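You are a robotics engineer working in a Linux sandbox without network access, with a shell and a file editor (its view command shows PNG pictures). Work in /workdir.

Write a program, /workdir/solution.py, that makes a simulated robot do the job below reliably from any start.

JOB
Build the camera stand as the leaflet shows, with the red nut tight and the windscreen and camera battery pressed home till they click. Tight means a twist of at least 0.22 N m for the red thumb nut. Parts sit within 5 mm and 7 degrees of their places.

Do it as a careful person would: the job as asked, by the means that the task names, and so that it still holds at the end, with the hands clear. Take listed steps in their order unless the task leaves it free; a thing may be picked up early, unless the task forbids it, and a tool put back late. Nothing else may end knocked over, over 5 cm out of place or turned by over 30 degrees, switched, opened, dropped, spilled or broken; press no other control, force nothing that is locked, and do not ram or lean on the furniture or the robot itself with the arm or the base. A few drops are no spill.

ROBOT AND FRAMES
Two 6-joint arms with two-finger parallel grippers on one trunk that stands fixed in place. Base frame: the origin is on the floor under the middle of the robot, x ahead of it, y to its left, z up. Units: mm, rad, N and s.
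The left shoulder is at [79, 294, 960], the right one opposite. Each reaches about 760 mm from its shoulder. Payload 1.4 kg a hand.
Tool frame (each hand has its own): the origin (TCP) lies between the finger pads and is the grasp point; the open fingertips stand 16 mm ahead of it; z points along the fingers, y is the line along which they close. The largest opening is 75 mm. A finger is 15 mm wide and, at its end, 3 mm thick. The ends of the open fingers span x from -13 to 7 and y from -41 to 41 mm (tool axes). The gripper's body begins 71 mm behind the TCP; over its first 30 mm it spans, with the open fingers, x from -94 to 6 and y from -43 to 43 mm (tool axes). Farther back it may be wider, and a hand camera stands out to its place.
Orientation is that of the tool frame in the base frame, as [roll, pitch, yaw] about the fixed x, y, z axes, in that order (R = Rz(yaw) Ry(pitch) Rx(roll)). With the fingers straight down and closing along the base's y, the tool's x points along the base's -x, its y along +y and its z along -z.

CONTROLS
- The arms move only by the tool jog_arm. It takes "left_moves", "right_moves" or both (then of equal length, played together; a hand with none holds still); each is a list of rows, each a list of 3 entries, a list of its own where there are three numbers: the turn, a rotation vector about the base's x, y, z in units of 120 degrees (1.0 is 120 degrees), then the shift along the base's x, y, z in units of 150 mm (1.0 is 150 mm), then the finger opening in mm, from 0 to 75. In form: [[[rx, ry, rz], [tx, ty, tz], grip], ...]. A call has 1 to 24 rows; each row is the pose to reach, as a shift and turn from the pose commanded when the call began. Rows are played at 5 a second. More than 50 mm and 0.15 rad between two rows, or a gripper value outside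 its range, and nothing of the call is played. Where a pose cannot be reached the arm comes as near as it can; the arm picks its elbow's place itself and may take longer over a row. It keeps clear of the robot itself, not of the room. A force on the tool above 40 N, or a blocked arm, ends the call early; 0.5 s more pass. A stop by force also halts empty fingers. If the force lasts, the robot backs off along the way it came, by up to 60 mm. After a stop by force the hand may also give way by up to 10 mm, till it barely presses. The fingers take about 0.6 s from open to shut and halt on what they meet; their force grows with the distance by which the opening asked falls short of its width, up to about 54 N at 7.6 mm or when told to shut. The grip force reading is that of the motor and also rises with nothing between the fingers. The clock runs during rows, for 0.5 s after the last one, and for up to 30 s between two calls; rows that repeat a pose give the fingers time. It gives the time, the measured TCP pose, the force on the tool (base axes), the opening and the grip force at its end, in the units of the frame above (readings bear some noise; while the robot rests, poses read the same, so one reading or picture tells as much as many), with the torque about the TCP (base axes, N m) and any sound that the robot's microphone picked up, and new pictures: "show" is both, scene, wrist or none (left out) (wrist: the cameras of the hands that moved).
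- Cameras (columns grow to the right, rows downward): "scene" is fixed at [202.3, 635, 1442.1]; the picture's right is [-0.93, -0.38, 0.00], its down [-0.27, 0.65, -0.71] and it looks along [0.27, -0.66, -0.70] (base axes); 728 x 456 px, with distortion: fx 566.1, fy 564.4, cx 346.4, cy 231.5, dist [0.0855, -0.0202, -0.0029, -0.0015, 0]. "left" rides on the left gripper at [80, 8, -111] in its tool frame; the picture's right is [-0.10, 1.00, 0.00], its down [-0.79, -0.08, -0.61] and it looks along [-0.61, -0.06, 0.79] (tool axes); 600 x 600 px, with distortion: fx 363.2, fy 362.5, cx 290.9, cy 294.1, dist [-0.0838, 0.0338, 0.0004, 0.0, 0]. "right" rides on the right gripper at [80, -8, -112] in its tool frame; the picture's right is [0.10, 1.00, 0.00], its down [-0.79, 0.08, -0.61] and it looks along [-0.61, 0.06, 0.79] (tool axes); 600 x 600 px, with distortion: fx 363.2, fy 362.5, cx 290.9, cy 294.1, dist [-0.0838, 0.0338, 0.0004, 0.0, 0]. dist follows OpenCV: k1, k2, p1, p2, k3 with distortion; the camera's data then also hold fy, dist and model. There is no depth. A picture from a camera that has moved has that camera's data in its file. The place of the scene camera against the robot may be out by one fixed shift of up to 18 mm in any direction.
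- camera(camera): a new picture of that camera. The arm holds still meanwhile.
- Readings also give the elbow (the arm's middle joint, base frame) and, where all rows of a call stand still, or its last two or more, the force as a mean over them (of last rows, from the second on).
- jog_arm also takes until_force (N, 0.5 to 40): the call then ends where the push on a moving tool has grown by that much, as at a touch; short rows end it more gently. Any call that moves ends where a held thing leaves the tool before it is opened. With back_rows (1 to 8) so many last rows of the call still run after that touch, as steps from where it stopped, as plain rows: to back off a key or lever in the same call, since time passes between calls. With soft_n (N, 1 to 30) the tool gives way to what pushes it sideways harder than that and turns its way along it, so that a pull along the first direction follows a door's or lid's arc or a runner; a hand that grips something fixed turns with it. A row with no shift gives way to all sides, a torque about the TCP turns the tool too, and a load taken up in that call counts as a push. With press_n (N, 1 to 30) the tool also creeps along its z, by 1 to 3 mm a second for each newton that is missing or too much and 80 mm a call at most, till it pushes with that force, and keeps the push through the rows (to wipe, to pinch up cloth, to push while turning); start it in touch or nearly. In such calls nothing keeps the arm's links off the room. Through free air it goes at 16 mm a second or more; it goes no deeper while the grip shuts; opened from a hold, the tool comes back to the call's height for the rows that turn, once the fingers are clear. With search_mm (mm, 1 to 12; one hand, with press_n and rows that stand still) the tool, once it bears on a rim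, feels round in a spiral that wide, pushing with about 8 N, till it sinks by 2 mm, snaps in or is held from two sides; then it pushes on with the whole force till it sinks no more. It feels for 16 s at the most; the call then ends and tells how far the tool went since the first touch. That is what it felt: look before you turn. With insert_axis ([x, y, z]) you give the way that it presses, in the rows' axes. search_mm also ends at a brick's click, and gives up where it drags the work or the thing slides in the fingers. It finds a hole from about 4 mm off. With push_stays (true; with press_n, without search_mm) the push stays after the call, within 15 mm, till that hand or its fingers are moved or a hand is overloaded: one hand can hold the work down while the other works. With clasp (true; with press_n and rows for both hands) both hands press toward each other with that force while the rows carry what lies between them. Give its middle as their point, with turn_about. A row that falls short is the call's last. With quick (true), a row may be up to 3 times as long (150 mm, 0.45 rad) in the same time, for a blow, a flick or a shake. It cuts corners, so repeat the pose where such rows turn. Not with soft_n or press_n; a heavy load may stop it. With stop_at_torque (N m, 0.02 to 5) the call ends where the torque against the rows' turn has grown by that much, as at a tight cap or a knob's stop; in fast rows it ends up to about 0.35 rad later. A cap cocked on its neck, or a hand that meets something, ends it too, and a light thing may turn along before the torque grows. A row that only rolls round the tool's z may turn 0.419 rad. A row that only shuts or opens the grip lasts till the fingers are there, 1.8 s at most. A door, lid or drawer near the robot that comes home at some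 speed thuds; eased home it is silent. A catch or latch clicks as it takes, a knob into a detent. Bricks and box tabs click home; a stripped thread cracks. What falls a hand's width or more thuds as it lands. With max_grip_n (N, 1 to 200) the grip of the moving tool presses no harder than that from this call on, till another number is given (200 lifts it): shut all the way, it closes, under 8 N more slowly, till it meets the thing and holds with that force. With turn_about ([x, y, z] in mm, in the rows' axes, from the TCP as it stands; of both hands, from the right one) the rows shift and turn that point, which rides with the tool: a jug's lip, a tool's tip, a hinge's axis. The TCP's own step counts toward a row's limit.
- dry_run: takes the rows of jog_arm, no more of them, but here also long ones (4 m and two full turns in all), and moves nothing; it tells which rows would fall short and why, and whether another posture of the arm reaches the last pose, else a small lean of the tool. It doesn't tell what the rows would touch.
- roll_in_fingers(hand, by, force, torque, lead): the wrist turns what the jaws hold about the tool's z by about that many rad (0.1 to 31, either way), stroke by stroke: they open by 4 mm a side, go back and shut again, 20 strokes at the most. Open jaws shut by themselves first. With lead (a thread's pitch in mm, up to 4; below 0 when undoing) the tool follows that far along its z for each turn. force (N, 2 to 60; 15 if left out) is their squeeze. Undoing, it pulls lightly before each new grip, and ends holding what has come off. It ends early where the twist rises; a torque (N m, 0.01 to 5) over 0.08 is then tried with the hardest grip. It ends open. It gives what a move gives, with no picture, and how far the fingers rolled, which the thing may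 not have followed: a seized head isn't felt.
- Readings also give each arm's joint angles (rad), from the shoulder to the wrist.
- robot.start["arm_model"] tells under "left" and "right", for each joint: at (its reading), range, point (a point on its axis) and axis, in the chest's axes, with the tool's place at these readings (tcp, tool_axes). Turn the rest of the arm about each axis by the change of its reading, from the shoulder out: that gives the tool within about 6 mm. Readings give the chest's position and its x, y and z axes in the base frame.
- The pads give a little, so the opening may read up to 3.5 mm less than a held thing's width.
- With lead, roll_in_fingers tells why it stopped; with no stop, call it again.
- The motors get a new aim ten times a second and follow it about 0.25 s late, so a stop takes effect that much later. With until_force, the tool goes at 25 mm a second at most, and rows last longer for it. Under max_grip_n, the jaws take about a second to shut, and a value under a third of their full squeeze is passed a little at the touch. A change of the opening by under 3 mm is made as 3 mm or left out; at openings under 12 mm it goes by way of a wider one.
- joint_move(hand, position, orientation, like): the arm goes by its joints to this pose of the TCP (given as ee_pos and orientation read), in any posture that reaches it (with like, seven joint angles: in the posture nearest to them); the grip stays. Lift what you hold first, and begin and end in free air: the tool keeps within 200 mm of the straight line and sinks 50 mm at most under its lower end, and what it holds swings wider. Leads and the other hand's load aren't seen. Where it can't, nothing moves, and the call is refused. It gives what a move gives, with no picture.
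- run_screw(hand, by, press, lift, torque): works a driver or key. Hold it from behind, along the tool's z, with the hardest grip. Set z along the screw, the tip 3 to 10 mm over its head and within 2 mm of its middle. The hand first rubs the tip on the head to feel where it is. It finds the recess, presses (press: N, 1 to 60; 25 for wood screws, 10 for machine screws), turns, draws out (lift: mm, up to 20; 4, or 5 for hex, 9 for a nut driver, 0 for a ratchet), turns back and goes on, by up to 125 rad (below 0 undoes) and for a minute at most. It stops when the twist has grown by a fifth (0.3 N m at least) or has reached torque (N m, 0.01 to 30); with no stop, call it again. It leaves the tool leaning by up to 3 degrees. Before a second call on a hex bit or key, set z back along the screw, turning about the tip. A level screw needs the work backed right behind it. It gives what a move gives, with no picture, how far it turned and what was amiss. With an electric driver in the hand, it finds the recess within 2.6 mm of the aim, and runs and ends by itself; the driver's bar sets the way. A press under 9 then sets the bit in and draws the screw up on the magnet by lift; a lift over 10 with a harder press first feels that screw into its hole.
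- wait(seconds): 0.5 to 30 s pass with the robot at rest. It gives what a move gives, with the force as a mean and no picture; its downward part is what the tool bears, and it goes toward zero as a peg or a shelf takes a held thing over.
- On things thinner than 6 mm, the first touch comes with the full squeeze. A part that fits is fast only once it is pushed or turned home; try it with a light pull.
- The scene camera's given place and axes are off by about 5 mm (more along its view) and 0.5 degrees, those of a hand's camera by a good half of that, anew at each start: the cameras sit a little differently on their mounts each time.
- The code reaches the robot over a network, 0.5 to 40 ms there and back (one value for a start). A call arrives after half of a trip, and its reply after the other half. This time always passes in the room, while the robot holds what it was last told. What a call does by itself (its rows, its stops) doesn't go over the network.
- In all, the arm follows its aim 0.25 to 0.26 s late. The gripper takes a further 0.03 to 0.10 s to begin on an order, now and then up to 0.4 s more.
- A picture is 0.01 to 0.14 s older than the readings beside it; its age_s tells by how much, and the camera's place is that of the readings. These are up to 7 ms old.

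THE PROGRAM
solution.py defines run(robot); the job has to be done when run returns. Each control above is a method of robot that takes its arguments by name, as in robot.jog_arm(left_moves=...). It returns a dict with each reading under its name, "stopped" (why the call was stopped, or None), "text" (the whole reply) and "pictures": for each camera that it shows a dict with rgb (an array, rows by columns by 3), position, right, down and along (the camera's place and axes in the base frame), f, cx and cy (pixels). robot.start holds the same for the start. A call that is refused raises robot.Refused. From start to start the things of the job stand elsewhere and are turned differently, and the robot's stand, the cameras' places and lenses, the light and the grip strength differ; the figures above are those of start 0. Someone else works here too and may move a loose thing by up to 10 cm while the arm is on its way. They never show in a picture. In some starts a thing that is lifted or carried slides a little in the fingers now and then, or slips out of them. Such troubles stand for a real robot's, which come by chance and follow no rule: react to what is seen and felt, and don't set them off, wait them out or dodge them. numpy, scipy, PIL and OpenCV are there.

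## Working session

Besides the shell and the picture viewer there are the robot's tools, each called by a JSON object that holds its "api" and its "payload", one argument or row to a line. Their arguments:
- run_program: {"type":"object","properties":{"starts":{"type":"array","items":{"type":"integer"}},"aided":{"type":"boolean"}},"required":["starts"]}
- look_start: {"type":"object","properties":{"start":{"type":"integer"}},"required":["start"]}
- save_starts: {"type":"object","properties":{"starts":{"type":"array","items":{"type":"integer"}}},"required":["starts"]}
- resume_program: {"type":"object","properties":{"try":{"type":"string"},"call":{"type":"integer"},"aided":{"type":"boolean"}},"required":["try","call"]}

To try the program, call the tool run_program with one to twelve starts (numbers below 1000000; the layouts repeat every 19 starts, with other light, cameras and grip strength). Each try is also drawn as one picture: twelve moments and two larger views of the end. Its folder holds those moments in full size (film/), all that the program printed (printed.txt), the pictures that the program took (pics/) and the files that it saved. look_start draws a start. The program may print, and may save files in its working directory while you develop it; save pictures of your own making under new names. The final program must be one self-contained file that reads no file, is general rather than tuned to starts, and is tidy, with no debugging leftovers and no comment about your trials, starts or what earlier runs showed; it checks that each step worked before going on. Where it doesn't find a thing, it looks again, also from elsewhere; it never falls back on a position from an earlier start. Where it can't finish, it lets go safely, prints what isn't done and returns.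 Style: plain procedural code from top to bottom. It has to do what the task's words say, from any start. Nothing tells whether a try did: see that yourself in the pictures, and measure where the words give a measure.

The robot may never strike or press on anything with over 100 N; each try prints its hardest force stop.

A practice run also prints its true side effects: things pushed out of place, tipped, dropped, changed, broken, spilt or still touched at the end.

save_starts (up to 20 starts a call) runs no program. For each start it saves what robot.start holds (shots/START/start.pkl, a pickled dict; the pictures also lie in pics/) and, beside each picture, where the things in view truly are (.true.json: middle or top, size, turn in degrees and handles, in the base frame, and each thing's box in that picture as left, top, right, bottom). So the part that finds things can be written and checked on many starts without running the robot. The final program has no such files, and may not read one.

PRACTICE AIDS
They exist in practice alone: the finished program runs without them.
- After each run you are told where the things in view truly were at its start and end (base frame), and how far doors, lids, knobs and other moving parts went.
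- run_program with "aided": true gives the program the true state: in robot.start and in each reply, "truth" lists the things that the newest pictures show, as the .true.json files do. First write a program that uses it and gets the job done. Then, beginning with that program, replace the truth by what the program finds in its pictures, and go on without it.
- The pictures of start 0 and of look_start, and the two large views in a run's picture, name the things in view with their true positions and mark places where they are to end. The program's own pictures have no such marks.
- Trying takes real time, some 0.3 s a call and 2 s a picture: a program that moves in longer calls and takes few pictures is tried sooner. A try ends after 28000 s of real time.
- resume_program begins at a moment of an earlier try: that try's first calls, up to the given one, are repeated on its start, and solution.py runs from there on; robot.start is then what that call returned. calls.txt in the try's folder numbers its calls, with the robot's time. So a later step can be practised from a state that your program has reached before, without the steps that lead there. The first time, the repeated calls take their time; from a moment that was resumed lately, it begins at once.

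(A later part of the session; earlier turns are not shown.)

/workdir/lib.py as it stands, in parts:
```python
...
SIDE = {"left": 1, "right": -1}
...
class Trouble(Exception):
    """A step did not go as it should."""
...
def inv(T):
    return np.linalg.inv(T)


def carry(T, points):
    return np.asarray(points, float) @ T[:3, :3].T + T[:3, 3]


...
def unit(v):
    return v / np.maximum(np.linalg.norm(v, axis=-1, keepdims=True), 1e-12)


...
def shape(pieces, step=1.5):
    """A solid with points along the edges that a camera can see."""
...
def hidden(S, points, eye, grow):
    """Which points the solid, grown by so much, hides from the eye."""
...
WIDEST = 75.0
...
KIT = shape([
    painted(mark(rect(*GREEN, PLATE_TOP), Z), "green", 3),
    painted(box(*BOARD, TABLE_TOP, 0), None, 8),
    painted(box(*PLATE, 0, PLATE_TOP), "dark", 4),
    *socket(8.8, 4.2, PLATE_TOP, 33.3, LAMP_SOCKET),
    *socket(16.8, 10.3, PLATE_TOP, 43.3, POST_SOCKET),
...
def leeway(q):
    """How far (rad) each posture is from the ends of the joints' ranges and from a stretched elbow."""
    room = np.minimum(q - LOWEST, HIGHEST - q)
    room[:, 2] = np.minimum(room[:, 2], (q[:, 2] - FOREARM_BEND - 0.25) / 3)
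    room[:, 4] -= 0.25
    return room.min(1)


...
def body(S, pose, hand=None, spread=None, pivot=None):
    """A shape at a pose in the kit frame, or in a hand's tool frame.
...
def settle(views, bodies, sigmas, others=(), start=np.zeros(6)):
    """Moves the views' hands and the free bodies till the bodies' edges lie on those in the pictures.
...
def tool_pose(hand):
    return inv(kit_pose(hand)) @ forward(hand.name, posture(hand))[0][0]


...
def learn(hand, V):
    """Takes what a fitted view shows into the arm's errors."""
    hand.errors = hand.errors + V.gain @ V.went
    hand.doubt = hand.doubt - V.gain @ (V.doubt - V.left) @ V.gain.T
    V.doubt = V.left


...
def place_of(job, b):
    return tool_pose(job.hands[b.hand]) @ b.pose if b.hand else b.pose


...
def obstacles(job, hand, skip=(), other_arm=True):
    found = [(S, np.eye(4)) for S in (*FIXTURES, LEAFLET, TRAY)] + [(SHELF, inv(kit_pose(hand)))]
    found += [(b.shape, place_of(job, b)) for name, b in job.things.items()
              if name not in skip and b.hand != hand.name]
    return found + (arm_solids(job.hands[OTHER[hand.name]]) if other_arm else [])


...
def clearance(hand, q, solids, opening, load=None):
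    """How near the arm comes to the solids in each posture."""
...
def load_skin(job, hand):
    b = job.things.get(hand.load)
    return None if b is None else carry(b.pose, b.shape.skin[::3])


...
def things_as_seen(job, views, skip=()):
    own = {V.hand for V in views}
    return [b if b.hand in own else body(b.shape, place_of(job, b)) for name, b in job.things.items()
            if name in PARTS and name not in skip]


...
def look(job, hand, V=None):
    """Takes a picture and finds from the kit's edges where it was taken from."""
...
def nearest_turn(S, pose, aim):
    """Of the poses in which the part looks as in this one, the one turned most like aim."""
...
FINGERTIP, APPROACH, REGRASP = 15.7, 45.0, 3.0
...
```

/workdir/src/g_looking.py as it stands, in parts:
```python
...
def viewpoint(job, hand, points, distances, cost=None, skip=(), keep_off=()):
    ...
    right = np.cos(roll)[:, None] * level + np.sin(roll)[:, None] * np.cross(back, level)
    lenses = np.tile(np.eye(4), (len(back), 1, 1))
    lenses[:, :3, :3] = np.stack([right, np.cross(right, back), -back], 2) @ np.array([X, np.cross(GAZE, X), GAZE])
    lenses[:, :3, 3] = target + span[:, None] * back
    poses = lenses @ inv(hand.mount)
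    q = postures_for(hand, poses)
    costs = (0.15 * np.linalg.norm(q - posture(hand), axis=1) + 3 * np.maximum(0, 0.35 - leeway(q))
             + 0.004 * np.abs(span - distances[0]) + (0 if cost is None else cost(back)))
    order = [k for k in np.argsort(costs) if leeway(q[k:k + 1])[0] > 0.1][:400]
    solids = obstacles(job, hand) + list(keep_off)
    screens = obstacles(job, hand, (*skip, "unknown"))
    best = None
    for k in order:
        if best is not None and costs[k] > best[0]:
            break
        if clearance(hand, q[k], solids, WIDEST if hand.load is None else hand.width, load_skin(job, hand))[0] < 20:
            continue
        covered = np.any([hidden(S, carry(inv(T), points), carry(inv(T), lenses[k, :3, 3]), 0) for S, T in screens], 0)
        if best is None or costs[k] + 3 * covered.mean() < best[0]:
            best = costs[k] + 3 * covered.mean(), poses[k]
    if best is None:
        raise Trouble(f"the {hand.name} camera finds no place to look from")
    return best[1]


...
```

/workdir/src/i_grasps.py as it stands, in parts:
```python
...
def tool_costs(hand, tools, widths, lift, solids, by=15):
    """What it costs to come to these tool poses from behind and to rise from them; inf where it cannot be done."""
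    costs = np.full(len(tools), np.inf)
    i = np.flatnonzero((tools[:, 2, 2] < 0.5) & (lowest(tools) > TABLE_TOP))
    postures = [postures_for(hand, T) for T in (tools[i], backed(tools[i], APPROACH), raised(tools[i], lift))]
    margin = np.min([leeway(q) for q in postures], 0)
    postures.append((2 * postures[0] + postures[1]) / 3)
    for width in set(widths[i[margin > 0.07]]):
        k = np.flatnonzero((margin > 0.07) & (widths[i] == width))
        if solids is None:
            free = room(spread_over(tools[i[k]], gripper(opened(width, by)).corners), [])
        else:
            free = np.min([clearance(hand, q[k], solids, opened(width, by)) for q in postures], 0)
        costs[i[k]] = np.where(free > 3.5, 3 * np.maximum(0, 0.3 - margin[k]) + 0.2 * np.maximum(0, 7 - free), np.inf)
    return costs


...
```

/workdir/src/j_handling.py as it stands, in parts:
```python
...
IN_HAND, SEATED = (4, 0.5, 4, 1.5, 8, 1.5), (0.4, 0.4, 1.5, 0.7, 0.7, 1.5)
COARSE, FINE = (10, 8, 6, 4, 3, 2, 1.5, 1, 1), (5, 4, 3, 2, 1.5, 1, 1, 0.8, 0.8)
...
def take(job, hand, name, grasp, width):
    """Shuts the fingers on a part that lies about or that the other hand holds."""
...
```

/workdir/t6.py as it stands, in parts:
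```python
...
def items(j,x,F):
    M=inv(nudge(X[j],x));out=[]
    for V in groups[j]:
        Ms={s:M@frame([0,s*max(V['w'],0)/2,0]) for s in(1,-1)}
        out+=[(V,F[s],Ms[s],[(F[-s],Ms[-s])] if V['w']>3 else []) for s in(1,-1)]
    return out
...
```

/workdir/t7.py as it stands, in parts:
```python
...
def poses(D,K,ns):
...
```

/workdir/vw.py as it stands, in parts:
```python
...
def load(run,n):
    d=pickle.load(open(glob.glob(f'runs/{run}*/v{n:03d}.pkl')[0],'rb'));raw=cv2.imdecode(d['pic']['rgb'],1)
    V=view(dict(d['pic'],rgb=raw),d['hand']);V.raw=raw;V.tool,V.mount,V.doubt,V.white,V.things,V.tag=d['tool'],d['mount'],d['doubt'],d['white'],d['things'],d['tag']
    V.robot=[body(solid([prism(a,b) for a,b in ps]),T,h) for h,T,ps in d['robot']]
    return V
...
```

```bash
cd /workdir && cat src/j_handling.py src/k_fitting.py src/z_run.py dev.py mk.py om.py vw.py
```

```text
# ---------------------------------------------------------------- picking up, passing on and setting down

IN_HAND, SEATED = (4, 0.5, 4, 1.5, 8, 1.5), (0.4, 0.4, 1.5, 0.7, 0.7, 1.5)
COARSE, FINE = (10, 8, 6, 4, 3, 2, 1.5, 1, 1), (5, 4, 3, 2, 1.5, 1, 1, 0.8, 0.8)


def observe(job, hands, spreads, sigmas=FINE):
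    """Looks with these hands' cameras and fits the named things, each within its spread, and the hands together."""
    views = [look(job, hand) for hand in hands]
    own = [V.hand for V in views]
    bodies = {}
    for name, spread in spreads.items():
        b = job.things[name]
        bodies[name] = (body(b.shape, b.pose, b.hand, spread, np.eye(4)) if b.hand in own
                        else body(b.shape, place_of(job, b), None, spread, place_of(job, b) if spread is SEATED else None))
    settle(views, list(bodies.values()), sigmas, [body(KIT, np.eye(4)), *things_as_seen(job, views, spreads)])
    for name, b in bodies.items():
        b.good = b.share > 0.5 and b.seen > 25
    if all(b.good or b.seen <= 25 for b in bodies.values()):
        for hand, V in zip(hands, views):
            learn(hand, V)
    for name, b in bodies.items():
        old = job.things[name]
        if b.good:
            pose = nearest_turn(b.shape, b.pose, old.pose if b.hand == old.hand else place_of(job, old))
            old.pose = pose if b.hand == old.hand else inv(tool_pose(job.hands[old.hand])) @ pose
    return views, bodies


def take(job, hand, name, grasp, width):
    """Shuts the fingers on a part that lies about or that the other hand holds."""
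    b = job.things[name]
    travel(job, hand, backed(place_of(job, b) @ grasp, APPROACH), opened(width))
    if not observe(job, [hand], {name: RESTING if b.hand is None else (3, 3, 3, 2, 2, 2)}, COARSE)[1][name].good:
        raise Trouble(f"the {name} is not where it was")
    pose = place_of(job, b) @ grasp
    glide(job, hand, backed(pose, 20), hold=2)
    glide(job, hand, pose, 5, hold=2)
    miss = size(apart(tool_pose(hand), pose))[0]
    if miss > 6:
        raise Trouble(f"the {hand.name} hand met something on its way to the {name}")
    if miss > 1.5:
        glide(job, hand, pose, 5)
    set_grip(job, hand, 0, max_grip_n=b.shape.squeeze)
    if not width - 4 - b.shape.give < hand.width < width + 3:
        raise Trouble(f"the {hand.name} hand did not get hold of the {name}")
    giver = job.hands.get(b.hand)
    b.pose, b.hand = inv(grasp), hand.name
    hand.load, hand.held_width = name, width
    if giver:
        back_off(job, giver)


def back_off(job, hand):
    """Opens the fingers a little and draws them back."""
    hand.load = None
    set_grip(job, hand, opened(hand.held_width, 9), max_grip_n=200)
    glide(job, hand, backed(tool_pose(hand), APPROACH), 8)


def let_go(job, hand):
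    b = job.things[hand.load]
    b.pose, b.hand = place_of(job, b), None
    back_off(job, hand)


def check_hold(job, hand):
    """Finds how the part lies in the fingers."""
    if not observe(job, [hand], {hand.load: IN_HAND}, COARSE)[1][hand.load].good:
        raise Trouble(f"the {hand.load} does not show in the {hand.name} hand")


def make_sure(job, name):
    """Looks at a part from close by till it is clear which way round it lies."""
    b, S = job.things[name], PARTS[name]
    taken = []
    while len(b.rivals) > 1 and b.rivals[0][0] - b.rivals[1][0] < 40 and len(taken) < 3:
        hand = job.hands["left" if carry(kit_pose(job.hands["left"]) @ b.pose, S.middle)[1] > 0 else "right"]
        axis = b.pose[:3, :3] @ S.telltale
        park(job, job.hands[OTHER[hand.name]])
        travel(job, hand, viewpoint(job, hand, carry(b.pose, S.skin[::40]), (170, 210, 260), lambda back: 4 * (
            1 - np.abs(back @ axis)) + sum(2 * (back @ old > 0.9) for old in taken), (name,)))
        V = look(job, hand)
        taken.append(unit(lens_pose(V)[:3, 3] - b.pose[:3, 3]))
        others = things_as_seen(job, [], (name,))
        mask = unexplained(V, S.colour, others)
        fits = [rate(S, pose, [V], [mask], others) for _, pose in b.rivals]
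        if not any(plausible(fit) for fit in fits):
            raise Trouble(f"the {name} is not where it was")
        b.rivals = sorted(((score + fit.score, pose) for (score, pose), fit in zip(b.rivals, fits)), key=lambda r: -r[0])
        b.pose = b.rivals[0][1]
    b.rivals = []


def pick_up(job, name):
    make_sure(job, name)
    hand, grasp, width, _ = choose_pick(job, name)
    lift = lift_for(job, name)
    park(job, job.hands[OTHER[hand.name]])
    take(job, hand, name, grasp, width)
    glide(job, hand, raised(tool_pose(hand), lift), 6)
    check_hold(job, hand)


def present_grasp(job, name):
    b = job.things[name]
    return grasp_list([inv(b.pose)], [job.hands[b.hand].held_width], [0])


def set_down(job, hand, pose):
    b = job.things[hand.load]
    travel(job, hand, raised(pose, 25) @ inv(b.pose))
    check_hold(job, hand)
    glide(job, hand, raised(pose, 8) @ inv(b.pose), hold=2)
    glide(job, hand, raised(pose, -1) @ inv(b.pose), 3)
    let_go(job, hand)
    b.pose = pose


def hand_over(job, giver, grasp, width, meeting):
    name, taker = giver.load, job.hands[OTHER[giver.name]]
    park(job, taker)
    travel(job, giver, meeting @ inv(job.things[name].pose))
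    check_hold(job, giver)
    take(job, taker, name, grasp, width)
    park(job, giver)
    check_hold(job, taker)


def meeting_is_free(job, name, grasp, width, meeting):
    """Whether both arms have room at a meeting."""
    b = job.things[name]
    giver, taker = job.hands[b.hand], job.hands[OTHER[b.hand]]
    given, taken = (np.concatenate([postures_for(hand, backed(T, length)) for length in (0, APPROACH)])
                    for hand, T in ((giver, meeting @ inv(b.pose)), (taker, meeting @ grasp)))
    return (clearance(giver, given, obstacles(job, giver, (name,), False), WIDEST, load_skin(job, giver)).min() > 20
            and clearance(taker, taken, obstacles(job, taker, (name,), False), WIDEST).min() > 20
            and clearance(taker, taken, arm_solids(giver, given[0])[1:], WIDEST).min() > 25
            and clearance(giver, given, arm_solids(taker, taken[0])[1:], WIDEST).min() > 25)


def regrasp(job, name):
    """Sets the held part down or passes it to the other hand, whichever brings it nearer to its seat."""
    S, hand = PARTS[name], job.hands[job.things[name].hand]
    grasps, held, lying_about = grasps_of(S), present_grasp(job, name), resting_poses(job, name)
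    values = {side: costs for side, (costs, _) in seating_costs(job, name, grasps).items()}
    solids = {side: obstacles(job, job.hands[side], (name,), False) for side in HANDS}
    for _ in range(3):
        downs = []
        for pose in lying_about:
            (cost,), (turned,) = access(hand, S, held, pose, 30, solids[hand.name], 10)
            if cost < np.inf:
                downs.append((cost + REGRASP + min((access(job.hands[side], S, grasps, pose, 30, solids[side])[0]
                                                    + grasps.costs + values[side]).min() for side in HANDS), pose @ turned))
        cost, pose = min(downs, key=lambda down: down[0], default=(np.inf, None))
        for passing, _, grasp, width, meeting in handovers(job, S, hand, held, [0], grasps, values[OTHER[hand.name]])[:300]:
            if passing + 0.5 < cost and meeting_is_free(job, name, grasp, width, meeting):
                return hand_over(job, hand, grasp, width, meeting)
        if cost < np.inf:
            return set_down(job, hand, pose)
        values = with_regrasp(job, name, grasps, values, {side: grasps.costs for side in HANDS})
    raise Trouble(f"no regrasp leads the {name} to its place")


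# ---------------------------------------------------------------- putting the parts in

def watch(job, hand, name):
    """Sets the free hand's camera to see the seat from the side of the other one's line of sight."""
    b, S, watcher = job.things[name], PARTS[name], job.hands[OTHER[hand.name]]
    tool = tool_pose(hand)
    mouth_ = raised(seat_of(job, name), S.depth)
    sight = unit((tool @ hand.mount)[:3, 3] - mouth_[:3, 3])
    later = [arm_solids(hand, postures_for(hand, T)[0], WIDEST)
             for T in (raised(tool, -S.depth - 10), backed(raised(tool, -S.depth - 10), APPROACH))]
    points = carry(mouth_, np.vstack([ring(8, 6, 3), ring(8, 6, 15)]))
    pose = viewpoint(job, watcher, points, (190, 230, 280),
                     lambda back: 2.5 * np.abs(back @ sight) + 2 * np.abs(back[:, 2] - 0.42), (name,), sum(later, []))
    travel(job, watcher, pose, WIDEST)
    return watcher


def misfit(job, hands, name, height):
    """Sees how the held part stands to its seat; gives the tool pose that has it so far above, and the step to that."""
    b, S, hand = job.things[name], PARTS[name], hands[0]
    views, bodies = observe(job, hands, {name: IN_HAND} | ({S.base: SEATED} if S.base in PARTS else {}), COARSE)
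    if not bodies[name].good:
        raise Trouble(f"the {name} does not show in the {hand.name} hand")
    pose = place_of(job, b)
    goal = raised(nearest_turn(S, seat_of(job, name), pose), height)
    return goal @ inv(b.pose), apart(pose, goal)


def line_up(job, hands, name, aside):
    """Brings the held part just over its seat's mouth; gives the tool pose in which it would be home."""
    hand, b, height = hands[0], job.things[name], PARTS[name].depth + 5
    for tolerance in (0.7, 0.9, 1.2, np.inf):
        pose, step = misfit(job, hands, name, height)
        pose, step = frame(aside) @ pose, step + np.r_[aside, 0, 0, 0]
        if max(np.linalg.norm(step[:2]), abs(step[2]) / 4, size(step)[1] / 2) < tolerance:
            return raised(pose, -height)
        home_in(job, hand, pose, b.pose[:3, 3])


def shake(job, hand, tip, radius):
    """Circles and twists a little about the commanded pose, so that a part pressed on a rim slips in."""
    lever, aim = frame(tip), hand.aim
    play(job, hand, [shove(aim @ lever, np.sin(t) * np.r_[radius * np.cos(7 * t), radius * np.sin(7 * t), 0, 0, 0,
                                                        0.05 * np.sin(5 * t)]) @ inv(lever)
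                     for t in np.linspace(0, np.pi, 24)])


def sink(job, hand, home, heights):
    """Lowers the tool from height to height over a pose till it is held up; gives the height that it has got to."""
    start, tip = tool_pose(hand), job.things[hand.load].pose[:3, 3]
    slack = apart(hand.read, hand.aim)
    for height in heights:
        aim = shove(reading_at(hand, raised(start, home[2, 3] + height - start[2, 3])), slack)
        play(job, hand, steps_to(hand.aim, apart(hand.aim, aim), 2) + [aim])
        for radius in (2, 3.5, None):
            reached = tool_pose(hand)[2, 3] - home[2, 3]
            if reached < height + 3.5:
                break
            if radius is None:
                return reached
            shake(job, hand, tip, radius)
    return reached


def put_in(job, name):
    b, S = job.things[name], PARTS[name]
    hand = job.hands[b.hand]
    park(job, job.hands[OTHER[hand.name]])
    travel(job, hand, raised(seat_of(job, name), S.depth + 20) @ inv(b.pose))
    hands = [hand, watch(job, hand, name)]
    for aside in [0 * X, 0 * X, *ring(1.2, 4, 0)]:
        home = line_up(job, hands, name, aside)
        reached = sink(job, hand, home, np.linspace(S.depth - 8, S.slack - 1.5, int((S.depth - S.slack) / 9) + 1))
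        if reached < S.depth - 4.5 or name == "nut":
            break
        glide(job, hand, raised(home, S.depth + 14), 4)
    misfit(job, hands, name, 0)
    if name == "nut":
        return
    let_go(job, hand)
    observe(job, hands, {name: (2, 2, 8, 2, 2, 3)}, COARSE)
    if name in ("windscreen", "battery"):
        press_home(job, hands, name)
        observe(job, hands, {name: (2, 2, 8, 2, 2, 3)}, COARSE)


def press_home(job, hands, name):
    """Presses on a part's top with the shut fingertips till it clicks."""
    b, S, hand = job.things[name], PARTS[name], hands[0]
    top = carry(b.pose, S.corners[:, 2].max() * Z)
    tools = np.array([frame(top) @ spin(Z, heading) @ spin(Y, 180 - tilt) @ frame((-5.6, 0, -FINGERTIP))
                      for heading in range(-90, 91, 15) for tilt in (15, 30, 45, 60)])
    costs = tool_costs(hand, tools, np.zeros(len(tools)), 25, obstacles(job, hand, (name,)), 0) + tools[:, 2, 2]
    if costs.min() == np.inf:
        raise Trouble(f"the {name} cannot be pressed home")
    pose = tools[costs.argmin()]
    travel(job, hand, raised(pose, 20), 0)
    home_in(job, hand, raised(pose, 5), (5.6, 0, FINGERTIP), 1.0)
    job.heard = ""
    for _ in range(12):
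        play(job, hand, steps_to(hand.aim, np.r_[-3 * Z, 0, 0, 0], 2) + [raised(hand.aim, -3)] * 2, may_stop=True)
        say("press", short(apart(pose, tool_pose(hand))), short(apart(hand.read, hand.aim)), hand.force)
        if "click" in job.heard or hand.read[2, 3] - hand.aim[2, 3] > 14:
            break
    observe(job, hands, {name: (2, 2, 8, 2, 2, 3)}, COARSE)
    play(job, hand, steps_to(hand.aim, apart(hand.aim, reading_at(hand, raised(pose, 20))), 6))


def mount_part(job, name):
    b = job.things[name]
    for _ in range(8):
        if b.hand is None:
            pick_up(job, name)
        (cost,), (turned,) = seating_costs(job, name, present_grasp(job, name))[b.hand]
        if cost < np.inf:
            b.pose = b.pose @ inv(turned)
            return put_in(job, name)
        regrasp(job, name)


def survey(job):
    for hand in job.hands.values():
        hand.kit = frame((450, 50, 745))
        hand.mount = fit_mount(hand, view(job.robot.start["pictures"][hand.name], hand.name))[1]
    job.things["unknown"] = body(solid([box(-330, 330, -450, 450, 0, 70), box(30, 190, 50, 300, 0, 192)]), np.eye(4))
    views = []
    park(job, job.hands["right"])
    for name, spots in (("left", ((-110, 150), (50, 280))), ("right", ((-120, -130), (0, -320), (130, -100)))):
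        views.append(find_kit(job, name))
        hand = job.hands[name]
        if name == "left":
            job.hands["right"].kit = hand.kit
        for spot in spots:
            travel(job, hand, viewpoint(job, hand, square(30, 30, 75, spot), (270, 320, 370), from_above))
            views.append(look(job, hand))
        park(job, hand)
    del job.things["unknown"]
    for name in ("post", "microphone", "diffuser", "nut", "arm", "windscreen", "battery", "lamp", "camera"):
        found = search(job, name, views, holder_poses(PARTS[name]))
        if found:
            job.things[name] = body(PARTS[name], found[0].pose)
            job.things[name].rivals = [(b.score, b.pose) for b in found]
    return views


def run(robot):
    job = SimpleNamespace(robot=robot, hands={name: new_hand(name, robot.start) for name in HANDS}, things={}, heard="")
    survey(job)
    for name in PARTS:
        mount_part(job, name)


# ======== practice only ========
import pickle, time, traceback, os, base64, sys
np.set_printoptions(precision=1, suppress=True, linewidth=220)
LOGF = open("log.txt", "w", buffering=1)
DEV = SimpleNamespace(calls=0, time=0, job=None, n=0, depth=0, views=[], last=None)
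def say(*a): print(f"[{DEV.calls} {DEV.time:.0f}s]" + " " * DEV.depth, *a, file=LOGF)
def short(s): return "(%.1f %.1f %.1f|%.1f %.1f %.1f)" % (*s[:3], *np.degrees(s[3:6]))
class Spy:
    def __init__(s, robot): s.r = robot; s.start = robot.start; s.Refused = robot.Refused
    def __getattr__(s, k):
        f = getattr(s.r, k)
        def g(**kw):
            r = f(**kw); DEV.calls += 1; DEV.time = r.get("time", DEV.time); DEV.last = r
            if k != "camera":
                extra = [l for l in r["text"].split("\n") if not l.startswith(("left_", "right_", "chest", "time", "left joints", "right joints"))]
                opts = {a: b for a, b in kw.items() if not a.endswith("_moves")}
                h = "left" if "left_moves" in kw or kw.get("hand") == "left" else "right"
                if extra or r["stopped"]:
                    say("   >", k, h, opts, "F", r.get(h + "_wrist_force"), "T", r.get(h + "_wrist_torque"), "w", r.get(h + "_width"), r.get(h + "_gripper_force"), "|", extra)
            return r
        return g
def traced(name, tell):
    f = globals()[name]
    def g(*a, **k):
        say(name, tell(*a, **k)); DEV.depth += 0
        try: return f(*a, **k)
        finally: DEV.depth -= 1
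    globals()[name] = g
def tilt_of(T): return "p%s tilt%.0f az%.0f" % (T[:3, 3], np.degrees(np.arccos(-T[2, 2])), np.degrees(np.arctan2(T[1, 2], T[0, 2])))
traced("take", lambda job, hand, name, grasp, width: f"{name} {hand.name} w{width} {tilt_of(place_of(job, job.things[name]) @ grasp)} grasp {grasp[:3, 3]} {grasp[:3, 2]}")
traced("put_in", lambda job, name: f"{name} {tilt_of(seat_of(job, name) @ inv(job.things[name].pose))}")
traced("set_down", lambda job, hand, pose: f"{pose[:3, 3]}")
traced("hand_over", lambda job, giver, grasp, width, meeting: f"{tilt_of(meeting @ inv(job.things[giver.load].pose))}")
traced("let_go", lambda job, hand: f"F {hand.force} slack {short(apart(hand.read, hand.aim))}")
_view = view
def view(picture, hand):
    V = _view(picture, hand); V.raw = picture["rgb"]; V.pic = {k: v for k, v in picture.items() if k != "rgb"}
    return V
def draw(V, items, centre, half, px=260):
    c = pixels(V, np.array(centre, float)); hw = half * 363 / np.linalg.norm(lens_pose(V)[:3, 3] - centre); sc = px / (2 * hw)
    up = pixels(V, np.array(centre, float) + Z) - c; a = np.degrees(np.arctan2(up[0], -up[1]))
    A = cv2.getRotationMatrix2D((float(c[0]), float(c[1])), a, sc); A[:, 2] += px / 2 - c
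    im = cv2.warpAffine((255 * (V.raw[:, :, ::-1] / 255.) ** 0.7).astype(np.uint8), A, (px, px), flags=cv2.INTER_CUBIC)
    for S, T in items:
        i = edges_in_sight(V, S, T, [(o.shape, body_pose(V, o), 1) for o in V.robot])[::2]
        for u in pixels(V, carry(T, S.P[i])) @ A[:, :2].T + A[:, 2]: cv2.circle(im, (int(u[0] * 8), int(u[1] * 8)), 4, (255, 0, 255), -1, cv2.LINE_AA, 3)
    return im
def keep_view(V, job, tag):
    DEV.n += 1
    things = {n: (b.hand, b.pose, place_of(job, b)) for n, b in job.things.items() if n in PARTS}
    pickle.dump(dict(pic=dict(V.pic, rgb=cv2.imencode(".png", V.raw)[1]), hand=V.hand, tool=V.tool, mount=V.mount, doubt=V.doubt, things=things, white=V.white, tag=tag,
                     robot=[(o.hand, o.pose, [(p["low"], p["high"]) for p in o.shape.pieces]) for o in V.robot]), open("v%03d.pkl" % DEV.n, "wb"))
_observe = observe
def observe(job, hands, spreads, sigmas=FINE):
    before = [tool_pose(h) for h in hands]
    views, bodies = _observe(job, hands, spreads, sigmas)
    ims = []
    for V in views:
        keep_view(V, job, list(spreads))
        poses = [(b.shape, next(W.tool for W in views if W.hand == b.hand) @ b.pose if b.hand else b.pose) for b in bodies.values()]
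        S, T = poses[0]
        ims.append(draw(V, poses, carry(T, S.middle) if len(views) == 1 else (T[:3, 3] * 2 + carry(T, S.middle)) / 3, min(S.radius + 15, 60)))
    cv2.imwrite("o%03d.jpg" % DEV.n, np.hstack(ims))
    say(f"o{DEV.n:03d}", " ".join(f"{V.hand[0]} kit{V.share:.2f} {short(apart(T, V.tool))}" for V, T in zip(views, before)), " ".join(f"{n} {b.share:.2f}/{b.seen} {short(b.went)}" for n, b in bodies.items()))
    return views, bodies
_misfit = misfit
def misfit(job, hands, name, height):
    pose, step = _misfit(job, hands, name, height); say("misfit", height, short(step), "F", hands[0].force); return pose, step
_home_in = home_in
def home_in(job, hand, pose, tip, **k):
    c = DEV.calls; _home_in(job, hand, pose, tip, **k); say("home_in", DEV.calls - c, short(apart(tool_pose(hand) @ frame(tip), pose @ frame(tip))))
_sink = sink
def sink(job, hand, home, heights):
    r = _sink(job, hand, home, heights); say("sink", np.array(heights), "reached %.1f" % r, short(apart(home, tool_pose(hand))), "slack", short(apart(hand.read, hand.aim)), "F", hand.force); return r
_make_sure = make_sure
def make_sure(job, name):
    b = job.things[name]; r = [round(float(s)) for s, _ in b.rivals]; T = b.pose; c = DEV.calls; _make_sure(job, name); say("make_sure", name, r, "calls", DEV.calls - c, "changed", differ(b.shape, T, b.pose, 6, 25))
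traced("shake", lambda job, hand, tip, radius: f"{radius} slack {short(apart(hand.read, hand.aim))} F {hand.force}")
def snapshot(job, tag):
    state = dict(hands=job.hands, things={n: {k: v for k, v in vars(b).items() if k != "shape"} for n, b in job.things.items() if n in PARTS}, calls=DEV.calls, n=DEV.n,
                 more={k: v for k, v in vars(job).items() if k not in ("robot", "hands", "things", "views")})
    pickle.dump(state, open(f"state_{tag}.pkl", "wb")); say("STATE", tag, DEV.calls)
_mount_part = mount_part
def mount_part(job, name):
    snapshot(job, name); _mount_part(job, name)
    say("DONE", name, "offset %.1f mm %.1f deg" % offset(PARTS[name], job.things[name].pose, seat_of(job, name)))
    if name == STOP_AFTER: raise SystemExit
_survey = survey
def survey(job):
    DEV.job = job
    if STATE is None:
        views = _survey(job)
        for V in views: keep_view(V, job, "survey")
        say("survey", " ".join("%.2f" % V.share for V in views), "missing", [n for n in PARTS if n not in job.things])
        return views
    st = pickle.loads(base64.b64decode(STATE))
    job.hands = st["hands"]; job.things = {n: SimpleNamespace(shape=PARTS[n], **d) for n, d in st["things"].items()}; vars(job).update(st["more"]); DEV.calls = st["calls"]; DEV.n = st["n"]
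    global mount_part
    inner = mount_part; names = list(PARTS)
    mount_part = lambda job, name: inner(job, name) if names.index(name) >= names.index(FROM) else None
_run = run
def run(robot):
    t = time.time()
    try: _run(Spy(robot))
    except SystemExit: pass
    except Exception:
        say(*[f"{f.name}:{f.lineno}" for f in traceback.extract_tb(sys.exc_info()[2])], repr(sys.exc_info()[1])); print(repr(sys.exc_info()[1]))
        if DEV.job: snapshot(DEV.job, "end")
    say("END real %.0f s" % (time.time() - t))
STATE, FROM, STOP_AFTER = None, None, None
"""python mk.py [stop=NAME] [from=RUN:NAME] [add=file]  -> solution.py (practice build) and lib.py"""
import sys,glob,base64,pickle
o=dict(a.split('=') for a in sys.argv[1:])
src=''.join(open(f).read() for f in sorted(glob.glob('src/*.py')));open('lib.py','w').write(src)
if 'final' in o: open('solution.py','w').write(src);sys.exit()
s=src+open('dev.py').read()
if 'stop' in o: s+=f'STOP_AFTER={o["stop"]!r}\n'
if 'from' in o:
    run,name=o['from'].split(':');f=glob.glob(f'runs/{run}*/state_{name}.pkl')[0];d=open(f,'rb').read()
    s+=f'STATE={base64.b64encode(d)!r}\nFROM={name!r}\n';print('resume',f.split('/')[1],'call',pickle.loads(d)['calls'])
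if 'add' in o: s+=open(o['add']).read()
open('solution.py','w').write(s);compile(s,'solution.py','exec')
import sys,glob,cv2,numpy as np
run=glob.glob(f'runs/{sys.argv[1]}*')[0];ims=[]
for n in sys.argv[2:]:
    im=cv2.imread(f'{run}/o{int(n):03d}.jpg');cv2.putText(im,n,(3,14),0,0.5,(0,255,255),1);ims+=np.hsplit(im,im.shape[1]//im.shape[0])
c=min(4,len(ims))
while len(ims)%c: ims.append(0*ims[0])
cv2.imwrite('tmp/m.png',np.vstack([np.hstack(ims[i:i+c]) for i in range(0,len(ims),c)]))
from lib import *
import pickle,glob,sys
np.set_printoptions(precision=2,suppress=True,linewidth=200)
def load(run,n):
    d=pickle.load(open(glob.glob(f'runs/{run}*/v{n:03d}.pkl')[0],'rb'));raw=cv2.imdecode(d['pic']['rgb'],1)
    V=view(dict(d['pic'],rgb=raw),d['hand']);V.raw=raw;V.tool,V.mount,V.doubt,V.white,V.things,V.tag=d['tool'],d['mount'],d['doubt'],d['white'],d['things'],d['tag']
    V.robot=[body(solid([prism(a,b) for a,b in ps]),T,h) for h,T,ps in d['robot']]
    return V
def crop(V,centre,half,px=340,items=(),gamma=.7):
    centre=np.array(centre,float);c=pixels(V,centre);hw=half*363/np.linalg.norm(lens_pose(V)[:3,3]-centre);sc=px/(2*hw)
    up=pixels(V,centre+Z)-c;A=cv2.getRotationMatrix2D((float(c[0]),float(c[1])),np.degrees(np.arctan2(up[0],-up[1])),sc);A[:,2]+=px/2-c
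    im=cv2.warpAffine((255*(V.raw[:,:,::-1]/255.)**gamma).astype(np.uint8),A,(px,px),flags=cv2.INTER_CUBIC)
    for S,T in items:
        i=edges_in_sight(V,S,T,[(o.shape,body_pose(V,o),1) for o in V.robot])[::2]
        for u in pixels(V,carry(T,S.P[i]))@A[:,:2].T+A[:,2]: cv2.circle(im,(int(u[0]*8),int(u[1]*8)),4,(255,0,255),-1,cv2.LINE_AA,3)
    return im
def sheet(ims,c=3):
    c=min(c,len(ims));ims=list(ims)
    while len(ims)%c: ims.append(0*ims[0])
    cv2.imwrite('tmp/m.png',np.vstack([np.hstack(ims[i:i+c]) for i in range(0,len(ims),c)]))
if __name__=='__main__':
    sheet([cv2.resize(load(sys.argv[1],int(n)).raw[::-1,::-1,::-1],(400,400),interpolation=cv2.INTER_AREA) for n in sys.argv[2:]])
```

```bash
cd /workdir && cut -c1-220 runs/016*/log.txt | tail -12 && python om.py 016 40 41 && ls runs/016*/ | head -60 | tr '\n' ' '
```

```text
[93 153s] misfit 0 (-0.8 -0.5 0.4|-0.8 1.1 -0.0) F [-2.7 -1.1  5.2]
[93 153s] let_go F [-2.7 -1.1  5.2] slack (-0.1 0.2 -1.7|0.1 0.2 -0.1)
[97 156s] o039 r kit0.90 (0.2 -1.7 -1.8|-0.1 0.2 -0.1) l kit0.90 (-0.2 -0.1 -0.1|0.0 -0.0 -0.1) microphone 0.91/218 (0.6 0.3 -1.7|-0.8 0.8 -0.4)
[97 156s] DONE microphone offset 2.2 mm 0.3 deg
[97 156s] STATE windscreen 97
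[101 167s] make_sure windscreen [390, 368] calls 4 changed False
[101 167s] take windscreen right w30.0 p[-150.  -181.    19.3] tilt31 az33 grasp [-6.7  0.  25.8] [ 0.9  0.  -0.5]
[103 172s] o040 r kit0.88 (0.7 0.6 0.3|-0.0 -0.0 0.1) windscreen 0.92/141 (3.5 1.8 -0.9|3.3 -0.2 -1.0)
[109 182s] o041 r kit0.87 (0.0 -0.1 -0.4|-0.1 0.2 -0.1) windscreen 0.47/86 (-3.5 -0.5 1.2|0.3 3.7 -0.3)
[109 182s] run:1890 run:1784 <lambda>:1886 mount_part:1871 mount_part:1747 pick_up:1572 check_hold:1540 Trouble('the windscreen does not show in the right hand')
[109 182s] STATE end 109
[109 182s] END real 88 s
calls.txt film film.png log.txt o008.jpg o009.jpg o011.jpg o013.jpg o015.jpg o017.jpg o018.jpg o019.jpg o021.jpg o023.jpg o025.jpg o027.jpg o029.jpg o030.jpg o031.jpg o033.jpg o035.jpg o037.jpg o039.jpg o040.jpg o041.jpg pics printed.txt solution.py state_diffuser.pkl state_end.pkl state_lamp.pkl state_microphone.pkl state_windscreen.pkl v008.pkl v009.pkl v010.pkl v011.pkl v012.pkl v013.pkl v014.pkl v015.pkl v016.pkl v017.pkl v018.pkl v019.pkl v020.pkl v021.pkl v022.pkl v023.pkl v024.pkl v025.pkl v026.pkl v027.pkl v028.pkl v029.pkl v030.pkl v031.pkl v032.pkl v033.pkl v034.pkl 
```

View /workdir/tmp/m.png

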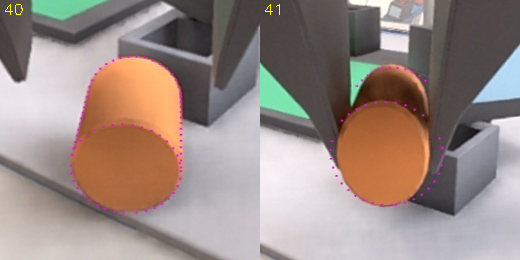

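```bash
cd /workdir && tail -8 runs/016*/calls.txt | cut -c1-250; python - <<'E'
from vw import *
st=pickle.load(open(glob.glob('runs/016*/state_end.pkl')[0],'rb'))
h=st['hands']['right'];print(h.width,h.held_width)
import json
d=json.load(open(glob.glob('shots/5/**/*scene.true.json',recursive=True)[0]))
print(json.dumps(d)[:3000])
E
```

```text
102 172.4 s jog_arm
103 172.4 s camera
104 174.0 s jog_arm
105 175.9 s jog_arm
106 176.8 s jog_arm
107 179.8 s jog_arm
108 181.7 s jog_arm
109 181.7 s camera
23.5 30.0
{"time_s": 0.0, "things": [{"name": "silver post", "centre": [603.0, 125.0, 839.0], "size": [20.0, 20.0, 188.0], "yaw": -90.0, "tilt": 0, "foot_top_z": [745.0, 933.0], "box": [260, 227, 286, 304]}, {"name": "blue camera arm", "centre": [553.0, 254.0, 755.0], "size": [52.0, 122.0, 21.0], "yaw": 141.0, "tilt": 0, "foot_top_z": [745.0, 766.0], "box": [211, 351, 296, 403]}, {"name": "black camera", "centre": [441.0, -211.0, 775.0], "size": [40.0, 40.0, 58.0], "yaw": -26.0, "tilt": 3, "foot_top_z": [745.0, 806.0], "box": [431, 195, 461, 229]}, {"name": "small lamp", "centre": [603.0, -230.0, 797.0], "size": [62.0, 23.0, 104.0], "yaw": -90.0, "tilt": 1, "foot_top_z": [745.0, 849.0], "box": [366, 145, 391, 187]}, {"name": "white diffuser", "centre": [528.0, -305.0, 770.0], "size": [55.0, 3.0, 51.0], "yaw": -90.0, "tilt": 0, "foot_top_z": [745.0, 796.0], "box": [418, 161, 432, 188]}, {"name": "silver microphone", "centre": [618.0, -320.0, 789.0], "size": [16.0, 16.0, 88.0], "yaw": -90.0, "tilt": 0, "foot_top_z": [745.0, 833.0], "box": [389, 135, 397, 164]}, {"name": "red thumb nut", "centre": [373.0, -107.0, 756.0], "size": [34.0, 32.0, 22.0], "yaw": -105.0, "tilt": 0, "foot_top_z": [745.0, 767.0], "box": [445, 258, 465, 275]}, {"name": "yellow camera battery", "centre":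 [464.0, -341.0, 751.0], "size": [25.0, 11.0, 33.0], "yaw": 153.0, "tilt": 90, "foot_top_z": [745.0, 756.0], "box": [449, 177, 464, 192]}, {"name": "orange windscreen", "centre": [354.0, -227.0, 759.0], "size": [30.0, 29.0, 38.0], "yaw": -57.0, "tilt": 90, "foot_top_z": [745.0, 774.0]}, {"name": "stand plate", "centre": [498.0, -50.0, 767.0], "size": [210.0, 170.0, 44.0], "yaw": -90.0, "tilt": 0, "foot_top_z": [745.0, 789.0], "box": [311, 213, 445, 323]}, {"name": "grey kit board", "centre": [508.0, -50.0, 755.0], "size": [620.0, 340.0, 31.0], "yaw": -90.0, "tilt": 0, "foot_top_z": [740.0, 771.0], "box": [192, 158, 496, 453]}]}
```

```bash
cd /workdir && python - <<'E'
import re
p='src/j_handling.py';s=open(p).read()
old=s[s.index('def observe('):s.index('def take(')]
new='''def squashed(S, axis, ratio):
    """A soft shape pressed flatter along an axis."""
    A, S = np.eye(3) + (ratio - 1) * np.outer(axis, axis), copy(S)
    planes = np.c_[S.planes[:, :3] @ inv(A), S.planes[:, 3]]
    S.planes = planes / np.linalg.norm(planes[:, :3], axis=1, keepdims=True)
    S.P, S.tangent, S.N1, S.N2 = S.P @ A, unit(S.tangent @ A), unit(S.N1 @ inv(A)), unit(S.N2 @ inv(A))
    return S


def shape_now(job, b):
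    hand = job.hands.get(b.hand)
    return squashed(b.shape, b.pose[1, :3], (hand.width + 0.5) / hand.held_width) if hand and b.shape.give else b.shape


def observe(job, hands, spreads, sigmas=FINE):
    """Looks with these hands' cameras and fits the named things, each within its spread, and the hands together."""
    views = [look(job, hand) for hand in hands]
    own = [V.hand for V in views]
    bodies = {}
    for name, spread in spreads.items():
        b = job.things[name]
        bodies[name] = (body(shape_now(job, b), b.pose, b.hand, spread, np.eye(4)) if b.hand in own else
                        body(shape_now(job, b), place_of(job, b), None, spread, place_of(job, b) if spread is SEATED else None))
    settle(views, list(bodies.values()), sigmas, [body(KIT, np.eye(4)), *things_as_seen(job, views, spreads)])
    for name, b in bodies.items():
        b.good = b.share > 0.5 and b.seen > 25
    if all(b.good or b.seen <= 25 for b in bodies.values()):
        for hand, V in zip(hands, views):
            learn(hand, V)
    for name, b in bodies.items():
        old = job.things[name]
        if b.good:
            pose = nearest_turn(b.shape, b.pose, old.pose if b.hand == old.hand else place_of(job, old))
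            old.pose = pose if b.hand == old.hand else inv(tool_pose(job.hands[old.hand])) @ pose
    return views, bodies


'''
s=s.replace(old,new);open(p,'w').write(s)
p='src/k_fitting.py';s=open(p).read()
s=s.replace("(5.6, 0, FINGERTIP), 1.0)","(5.6, 0, FINGERTIP))");open(p,'w').write(s)
E
python mk.py from=016:windscreen
```

```text
resume 016_start5 call 97
```

{"api": "resume_program", "payload": {
  "try": "016_start5",
  "call": 97
}}

```text
start 5: the program ran to its end; ended at 187 s after 14 calls; force stops 0; side effects: rig screen is still touched; picture: runs/017_start5/film.png
truly, at the start (base frame, mm): silver post middle [603.0, 125.0, 839.0], turned -90.0 degrees; blue camera arm middle [553.0, 254.0, 755.0], turned 141.0 degrees; black camera middle [441.0, -211.0, 775.0], turned -26.0 degrees; small lamp middle [603.0, -230.0, 797.0], turned -90.0 degrees; white diffuser middle [528.0, -305.0, 770.0], turned -90.0 degrees; silver microphone middle [618.0, -320.0, 789.0], turned -90.0 degrees; red thumb nut middle [373.0, -107.0, 756.0], turned -105.0 degrees; yellow camera battery middle [464.0, -341.0, 751.0], turned 153.0 degrees; orange windscreen middle [354.0, -227.0, 759.0], turned -57.0 degrees; stand plate middle [498.0, -50.0, 767.0], turned -90.0 degrees; grey kit board middle [508.0, -50.0, 755.0], turned -90.0 degrees
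truly, at the end (base frame, mm): silver post middle [603.0, 125.0, 839.0], turned -90.0 degrees; black camera middle [442.0, -211.0, 775.0], turned -26.0 degrees; small lamp middle [559.0, 26.0, 805.0], turned -90.0 degrees; white diffuser middle [553.0, 26.0, 845.0], turned -90.0 degrees; silver microphone middle [560.0, -126.0, 797.0], turned -103.0 degrees; red thumb nut middle [373.0, -107.0, 756.0], turned -105.0 degrees; yellow camera battery middle [464.0, -341.0, 751.0], turned 153.0 degrees; orange windscreen middle [560.0, -131.0, 878.0], turned 51.0 degrees; stand plate middle [498.0, -50.0, 767.0], turned -90.0 degrees; grey kit board middle [508.0, -50.0, 755.0], turned -90.0 degrees; stand leaflet middle [799.0, -47.0, 873.0], turned -92.0 degrees
Trouble('the left camera finds no place to look from')
```

```bash
cd /workdir && cut -c1-220 runs/017*/log.txt | tail -12; python - <<'E'
from vw import *
st=pickle.load(open(glob.glob('runs/017*/state_end.pkl')[0],'rb'))
h=st['hands']['right'];print(tool_pose(h), st['things']['windscreen']['pose'], st['things']['microphone']['pose'], tool_pose(h)@st['things']['windscreen']['pose'],sep='\n')
E
```

```text
[97 0s] STATE windscreen 97
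[101 167s] make_sure windscreen [390, 368] calls 4 changed False
[101 167s] take windscreen right w30.0 p[-150.  -181.    19.3] tilt31 az33 grasp [ 6.7  0.  25.9] [-0.9  0.  -0.5]
[103 172s] o040 r kit0.87 (0.8 0.1 0.1|0.0 0.0 -0.1) windscreen 0.93/141 (3.4 2.0 -0.9|3.3 -0.2 -0.9)
[109 180s] o041 r kit0.87 (0.1 0.3 -0.4|-0.1 0.1 0.1) windscreen 0.95/124 (-2.4 -0.1 -2.2|0.1 2.8 0.2)
[109 180s] put_in windscreen p[ 60.  -73.8  89.4] tilt57 az-44
[111 187s] run:1904 run:1798 <lambda>:1900 mount_part:1885 mount_part:1765 g:1826 put_in:1718 watch:1660 viewpoint:1011 Trouble('the left camera finds no place to look from')
[111 187s] STATE end 111
[111 187s] END real 16 s
[[  0.38  -0.7    0.6   58.38]
 [ -0.39  -0.71  -0.58 -76.93]
 [  0.84  -0.01  -0.55 139.67]
 [  0.     0.     0.     1.  ]]
[[  0.39  -0.38   0.84 -20.51]
 [ -0.71  -0.71   0.    -0.18]
 [  0.59  -0.6   -0.54  17.37]
 [  0.     0.     0.     1.  ]]
[[  1.    -0.01  -0.01  63.02]
 [  0.01   1.    -0.   -76.05]
 [  0.01   0.     1.     4.81]
 [  0.     0.     0.     1.  ]]
[[  1.    -0.01  -0.01  61.09]
 [  0.01   1.    -0.01 -78.93]
 [  0.01   0.01   1.   113.01]
 [  0.     0.     0.     1.  ]]
```

View /workdir/runs/017_start5/film.png

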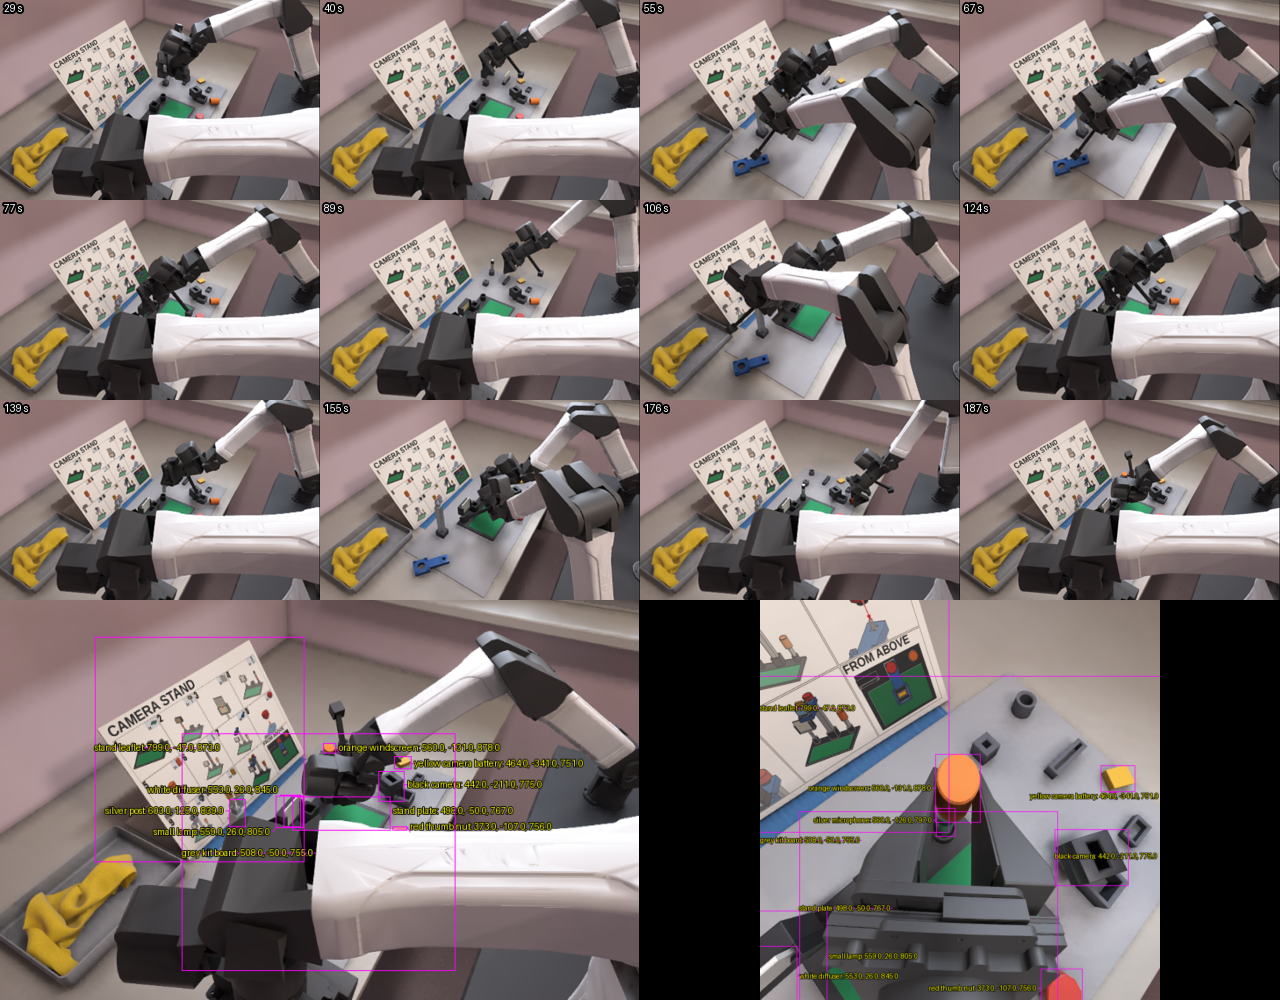

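```bash
cd /workdir && python - <<'E'
p='src/g_looking.py';s=open(p).read()
old=s[s.index('    order = [k for k in np.argsort(costs)'):s.index('    if best is None:\n        raise Trouble(f"the {hand.name} camera')]
new='''    order = np.argsort(costs)
    order = order[leeway(q[order]) > 0.1]
    solids = obstacles(job, hand) + list(keep_off)
    screens = obstacles(job, hand, (*skip, "unknown"))
    best = None
    for batch in np.array_split(order, len(order) // 60 + 1):
        if not len(batch) or best is not None and costs[batch[0]] > best[0]:
            break
        for k in batch[clearance(hand, q[batch], solids, WIDEST, load_skin(job, hand)) > 20]:
            covered = np.any([hidden(S, carry(inv(T), points), carry(inv(T), lenses[k, :3, 3]), 0) for S, T in screens], 0)
            if best is None or costs[k] + 3 * covered.mean() < best[0]:
                best = costs[k] + 3 * covered.mean(), poses[k]
'''
s=s.replace(old,new);open(p,'w').write(s)
p='src/i_grasps.py';s=open(p).read()
old='''        costs[i[k]] = np.where(free > 3.5, 3 * np.maximum(0, 0.3 - margin[k]) + 0.2 * np.maximum(0, 7 - free), np.inf)
    return costs
'''
new='''        costs[i[k]] = np.where(free > 3.5, 3 * np.maximum(0, 0.3 - margin[k]) + 0.2 * np.maximum(0, 7 - free), np.inf)
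    return costs + 0.6 * np.maximum(0, 0.2 + SIDE[hand.name] * tools[:, 1, 2])
'''
assert old in s
s=s.replace(old,new);open(p,'w').write(s)
E
python mk.py from=016:windscreen
```

```text
resume 016_start5 call 97
```

{"api": "resume_program", "payload": {
  "try": "016_start5",
  "call": 97
}}

```text
start 5: the program ran to its end; ended at 546 s after 214 calls; force stops 0; side effects: rig camera on the floor; rig battery is still touched; picture: runs/018_start5/film.png
truly, at the start (base frame, mm): silver post middle [603.0, 125.0, 839.0], turned -90.0 degrees; blue camera arm middle [553.0, 254.0, 755.0], turned 141.0 degrees; black camera middle [441.0, -211.0, 775.0], turned -26.0 degrees; small lamp middle [603.0, -230.0, 797.0], turned -90.0 degrees; white diffuser middle [528.0, -305.0, 770.0], turned -90.0 degrees; silver microphone middle [618.0, -320.0, 789.0], turned -90.0 degrees; red thumb nut middle [373.0, -107.0, 756.0], turned -105.0 degrees; yellow camera battery middle [464.0, -341.0, 751.0], turned 153.0 degrees; orange windscreen middle [354.0, -227.0, 759.0], turned -57.0 degrees; stand plate middle [498.0, -50.0, 767.0], turned -90.0 degrees; grey kit board middle [508.0, -50.0, 755.0], turned -90.0 degrees
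truly, at the end (base frame, mm): silver post middle [559.0, -50.0, 847.0], turned -90.0 degrees; blue camera arm middle [513.0, -50.0, 921.0], turned -90.0 degrees; black camera middle [114.0, -623.0, 20.0], turned 149.0 degrees; small lamp middle [559.0, 26.0, 805.0], turned -90.0 degrees; white diffuser middle [553.0, 26.0, 845.0], turned -90.0 degrees; silver microphone middle [560.0, -126.0, 797.0], turned -111.0 degrees; red thumb nut middle [558.0, -50.0, 945.0], turned -110.0 degrees; yellow camera battery middle [487.0, -46.0, 975.0], turned 88.0 degrees; orange windscreen middle [560.0, -126.0, 837.0], turned -179.0 degrees; stand plate middle [498.0, -50.0, 767.0], turned -90.0 degrees; grey kit board middle [508.0, -50.0, 755.0], turned -90.0 degrees; stand leaflet middle [799.0, -47.0, 873.0], turned -92.0 degrees
Trouble('the battery does not show in the right hand')
```

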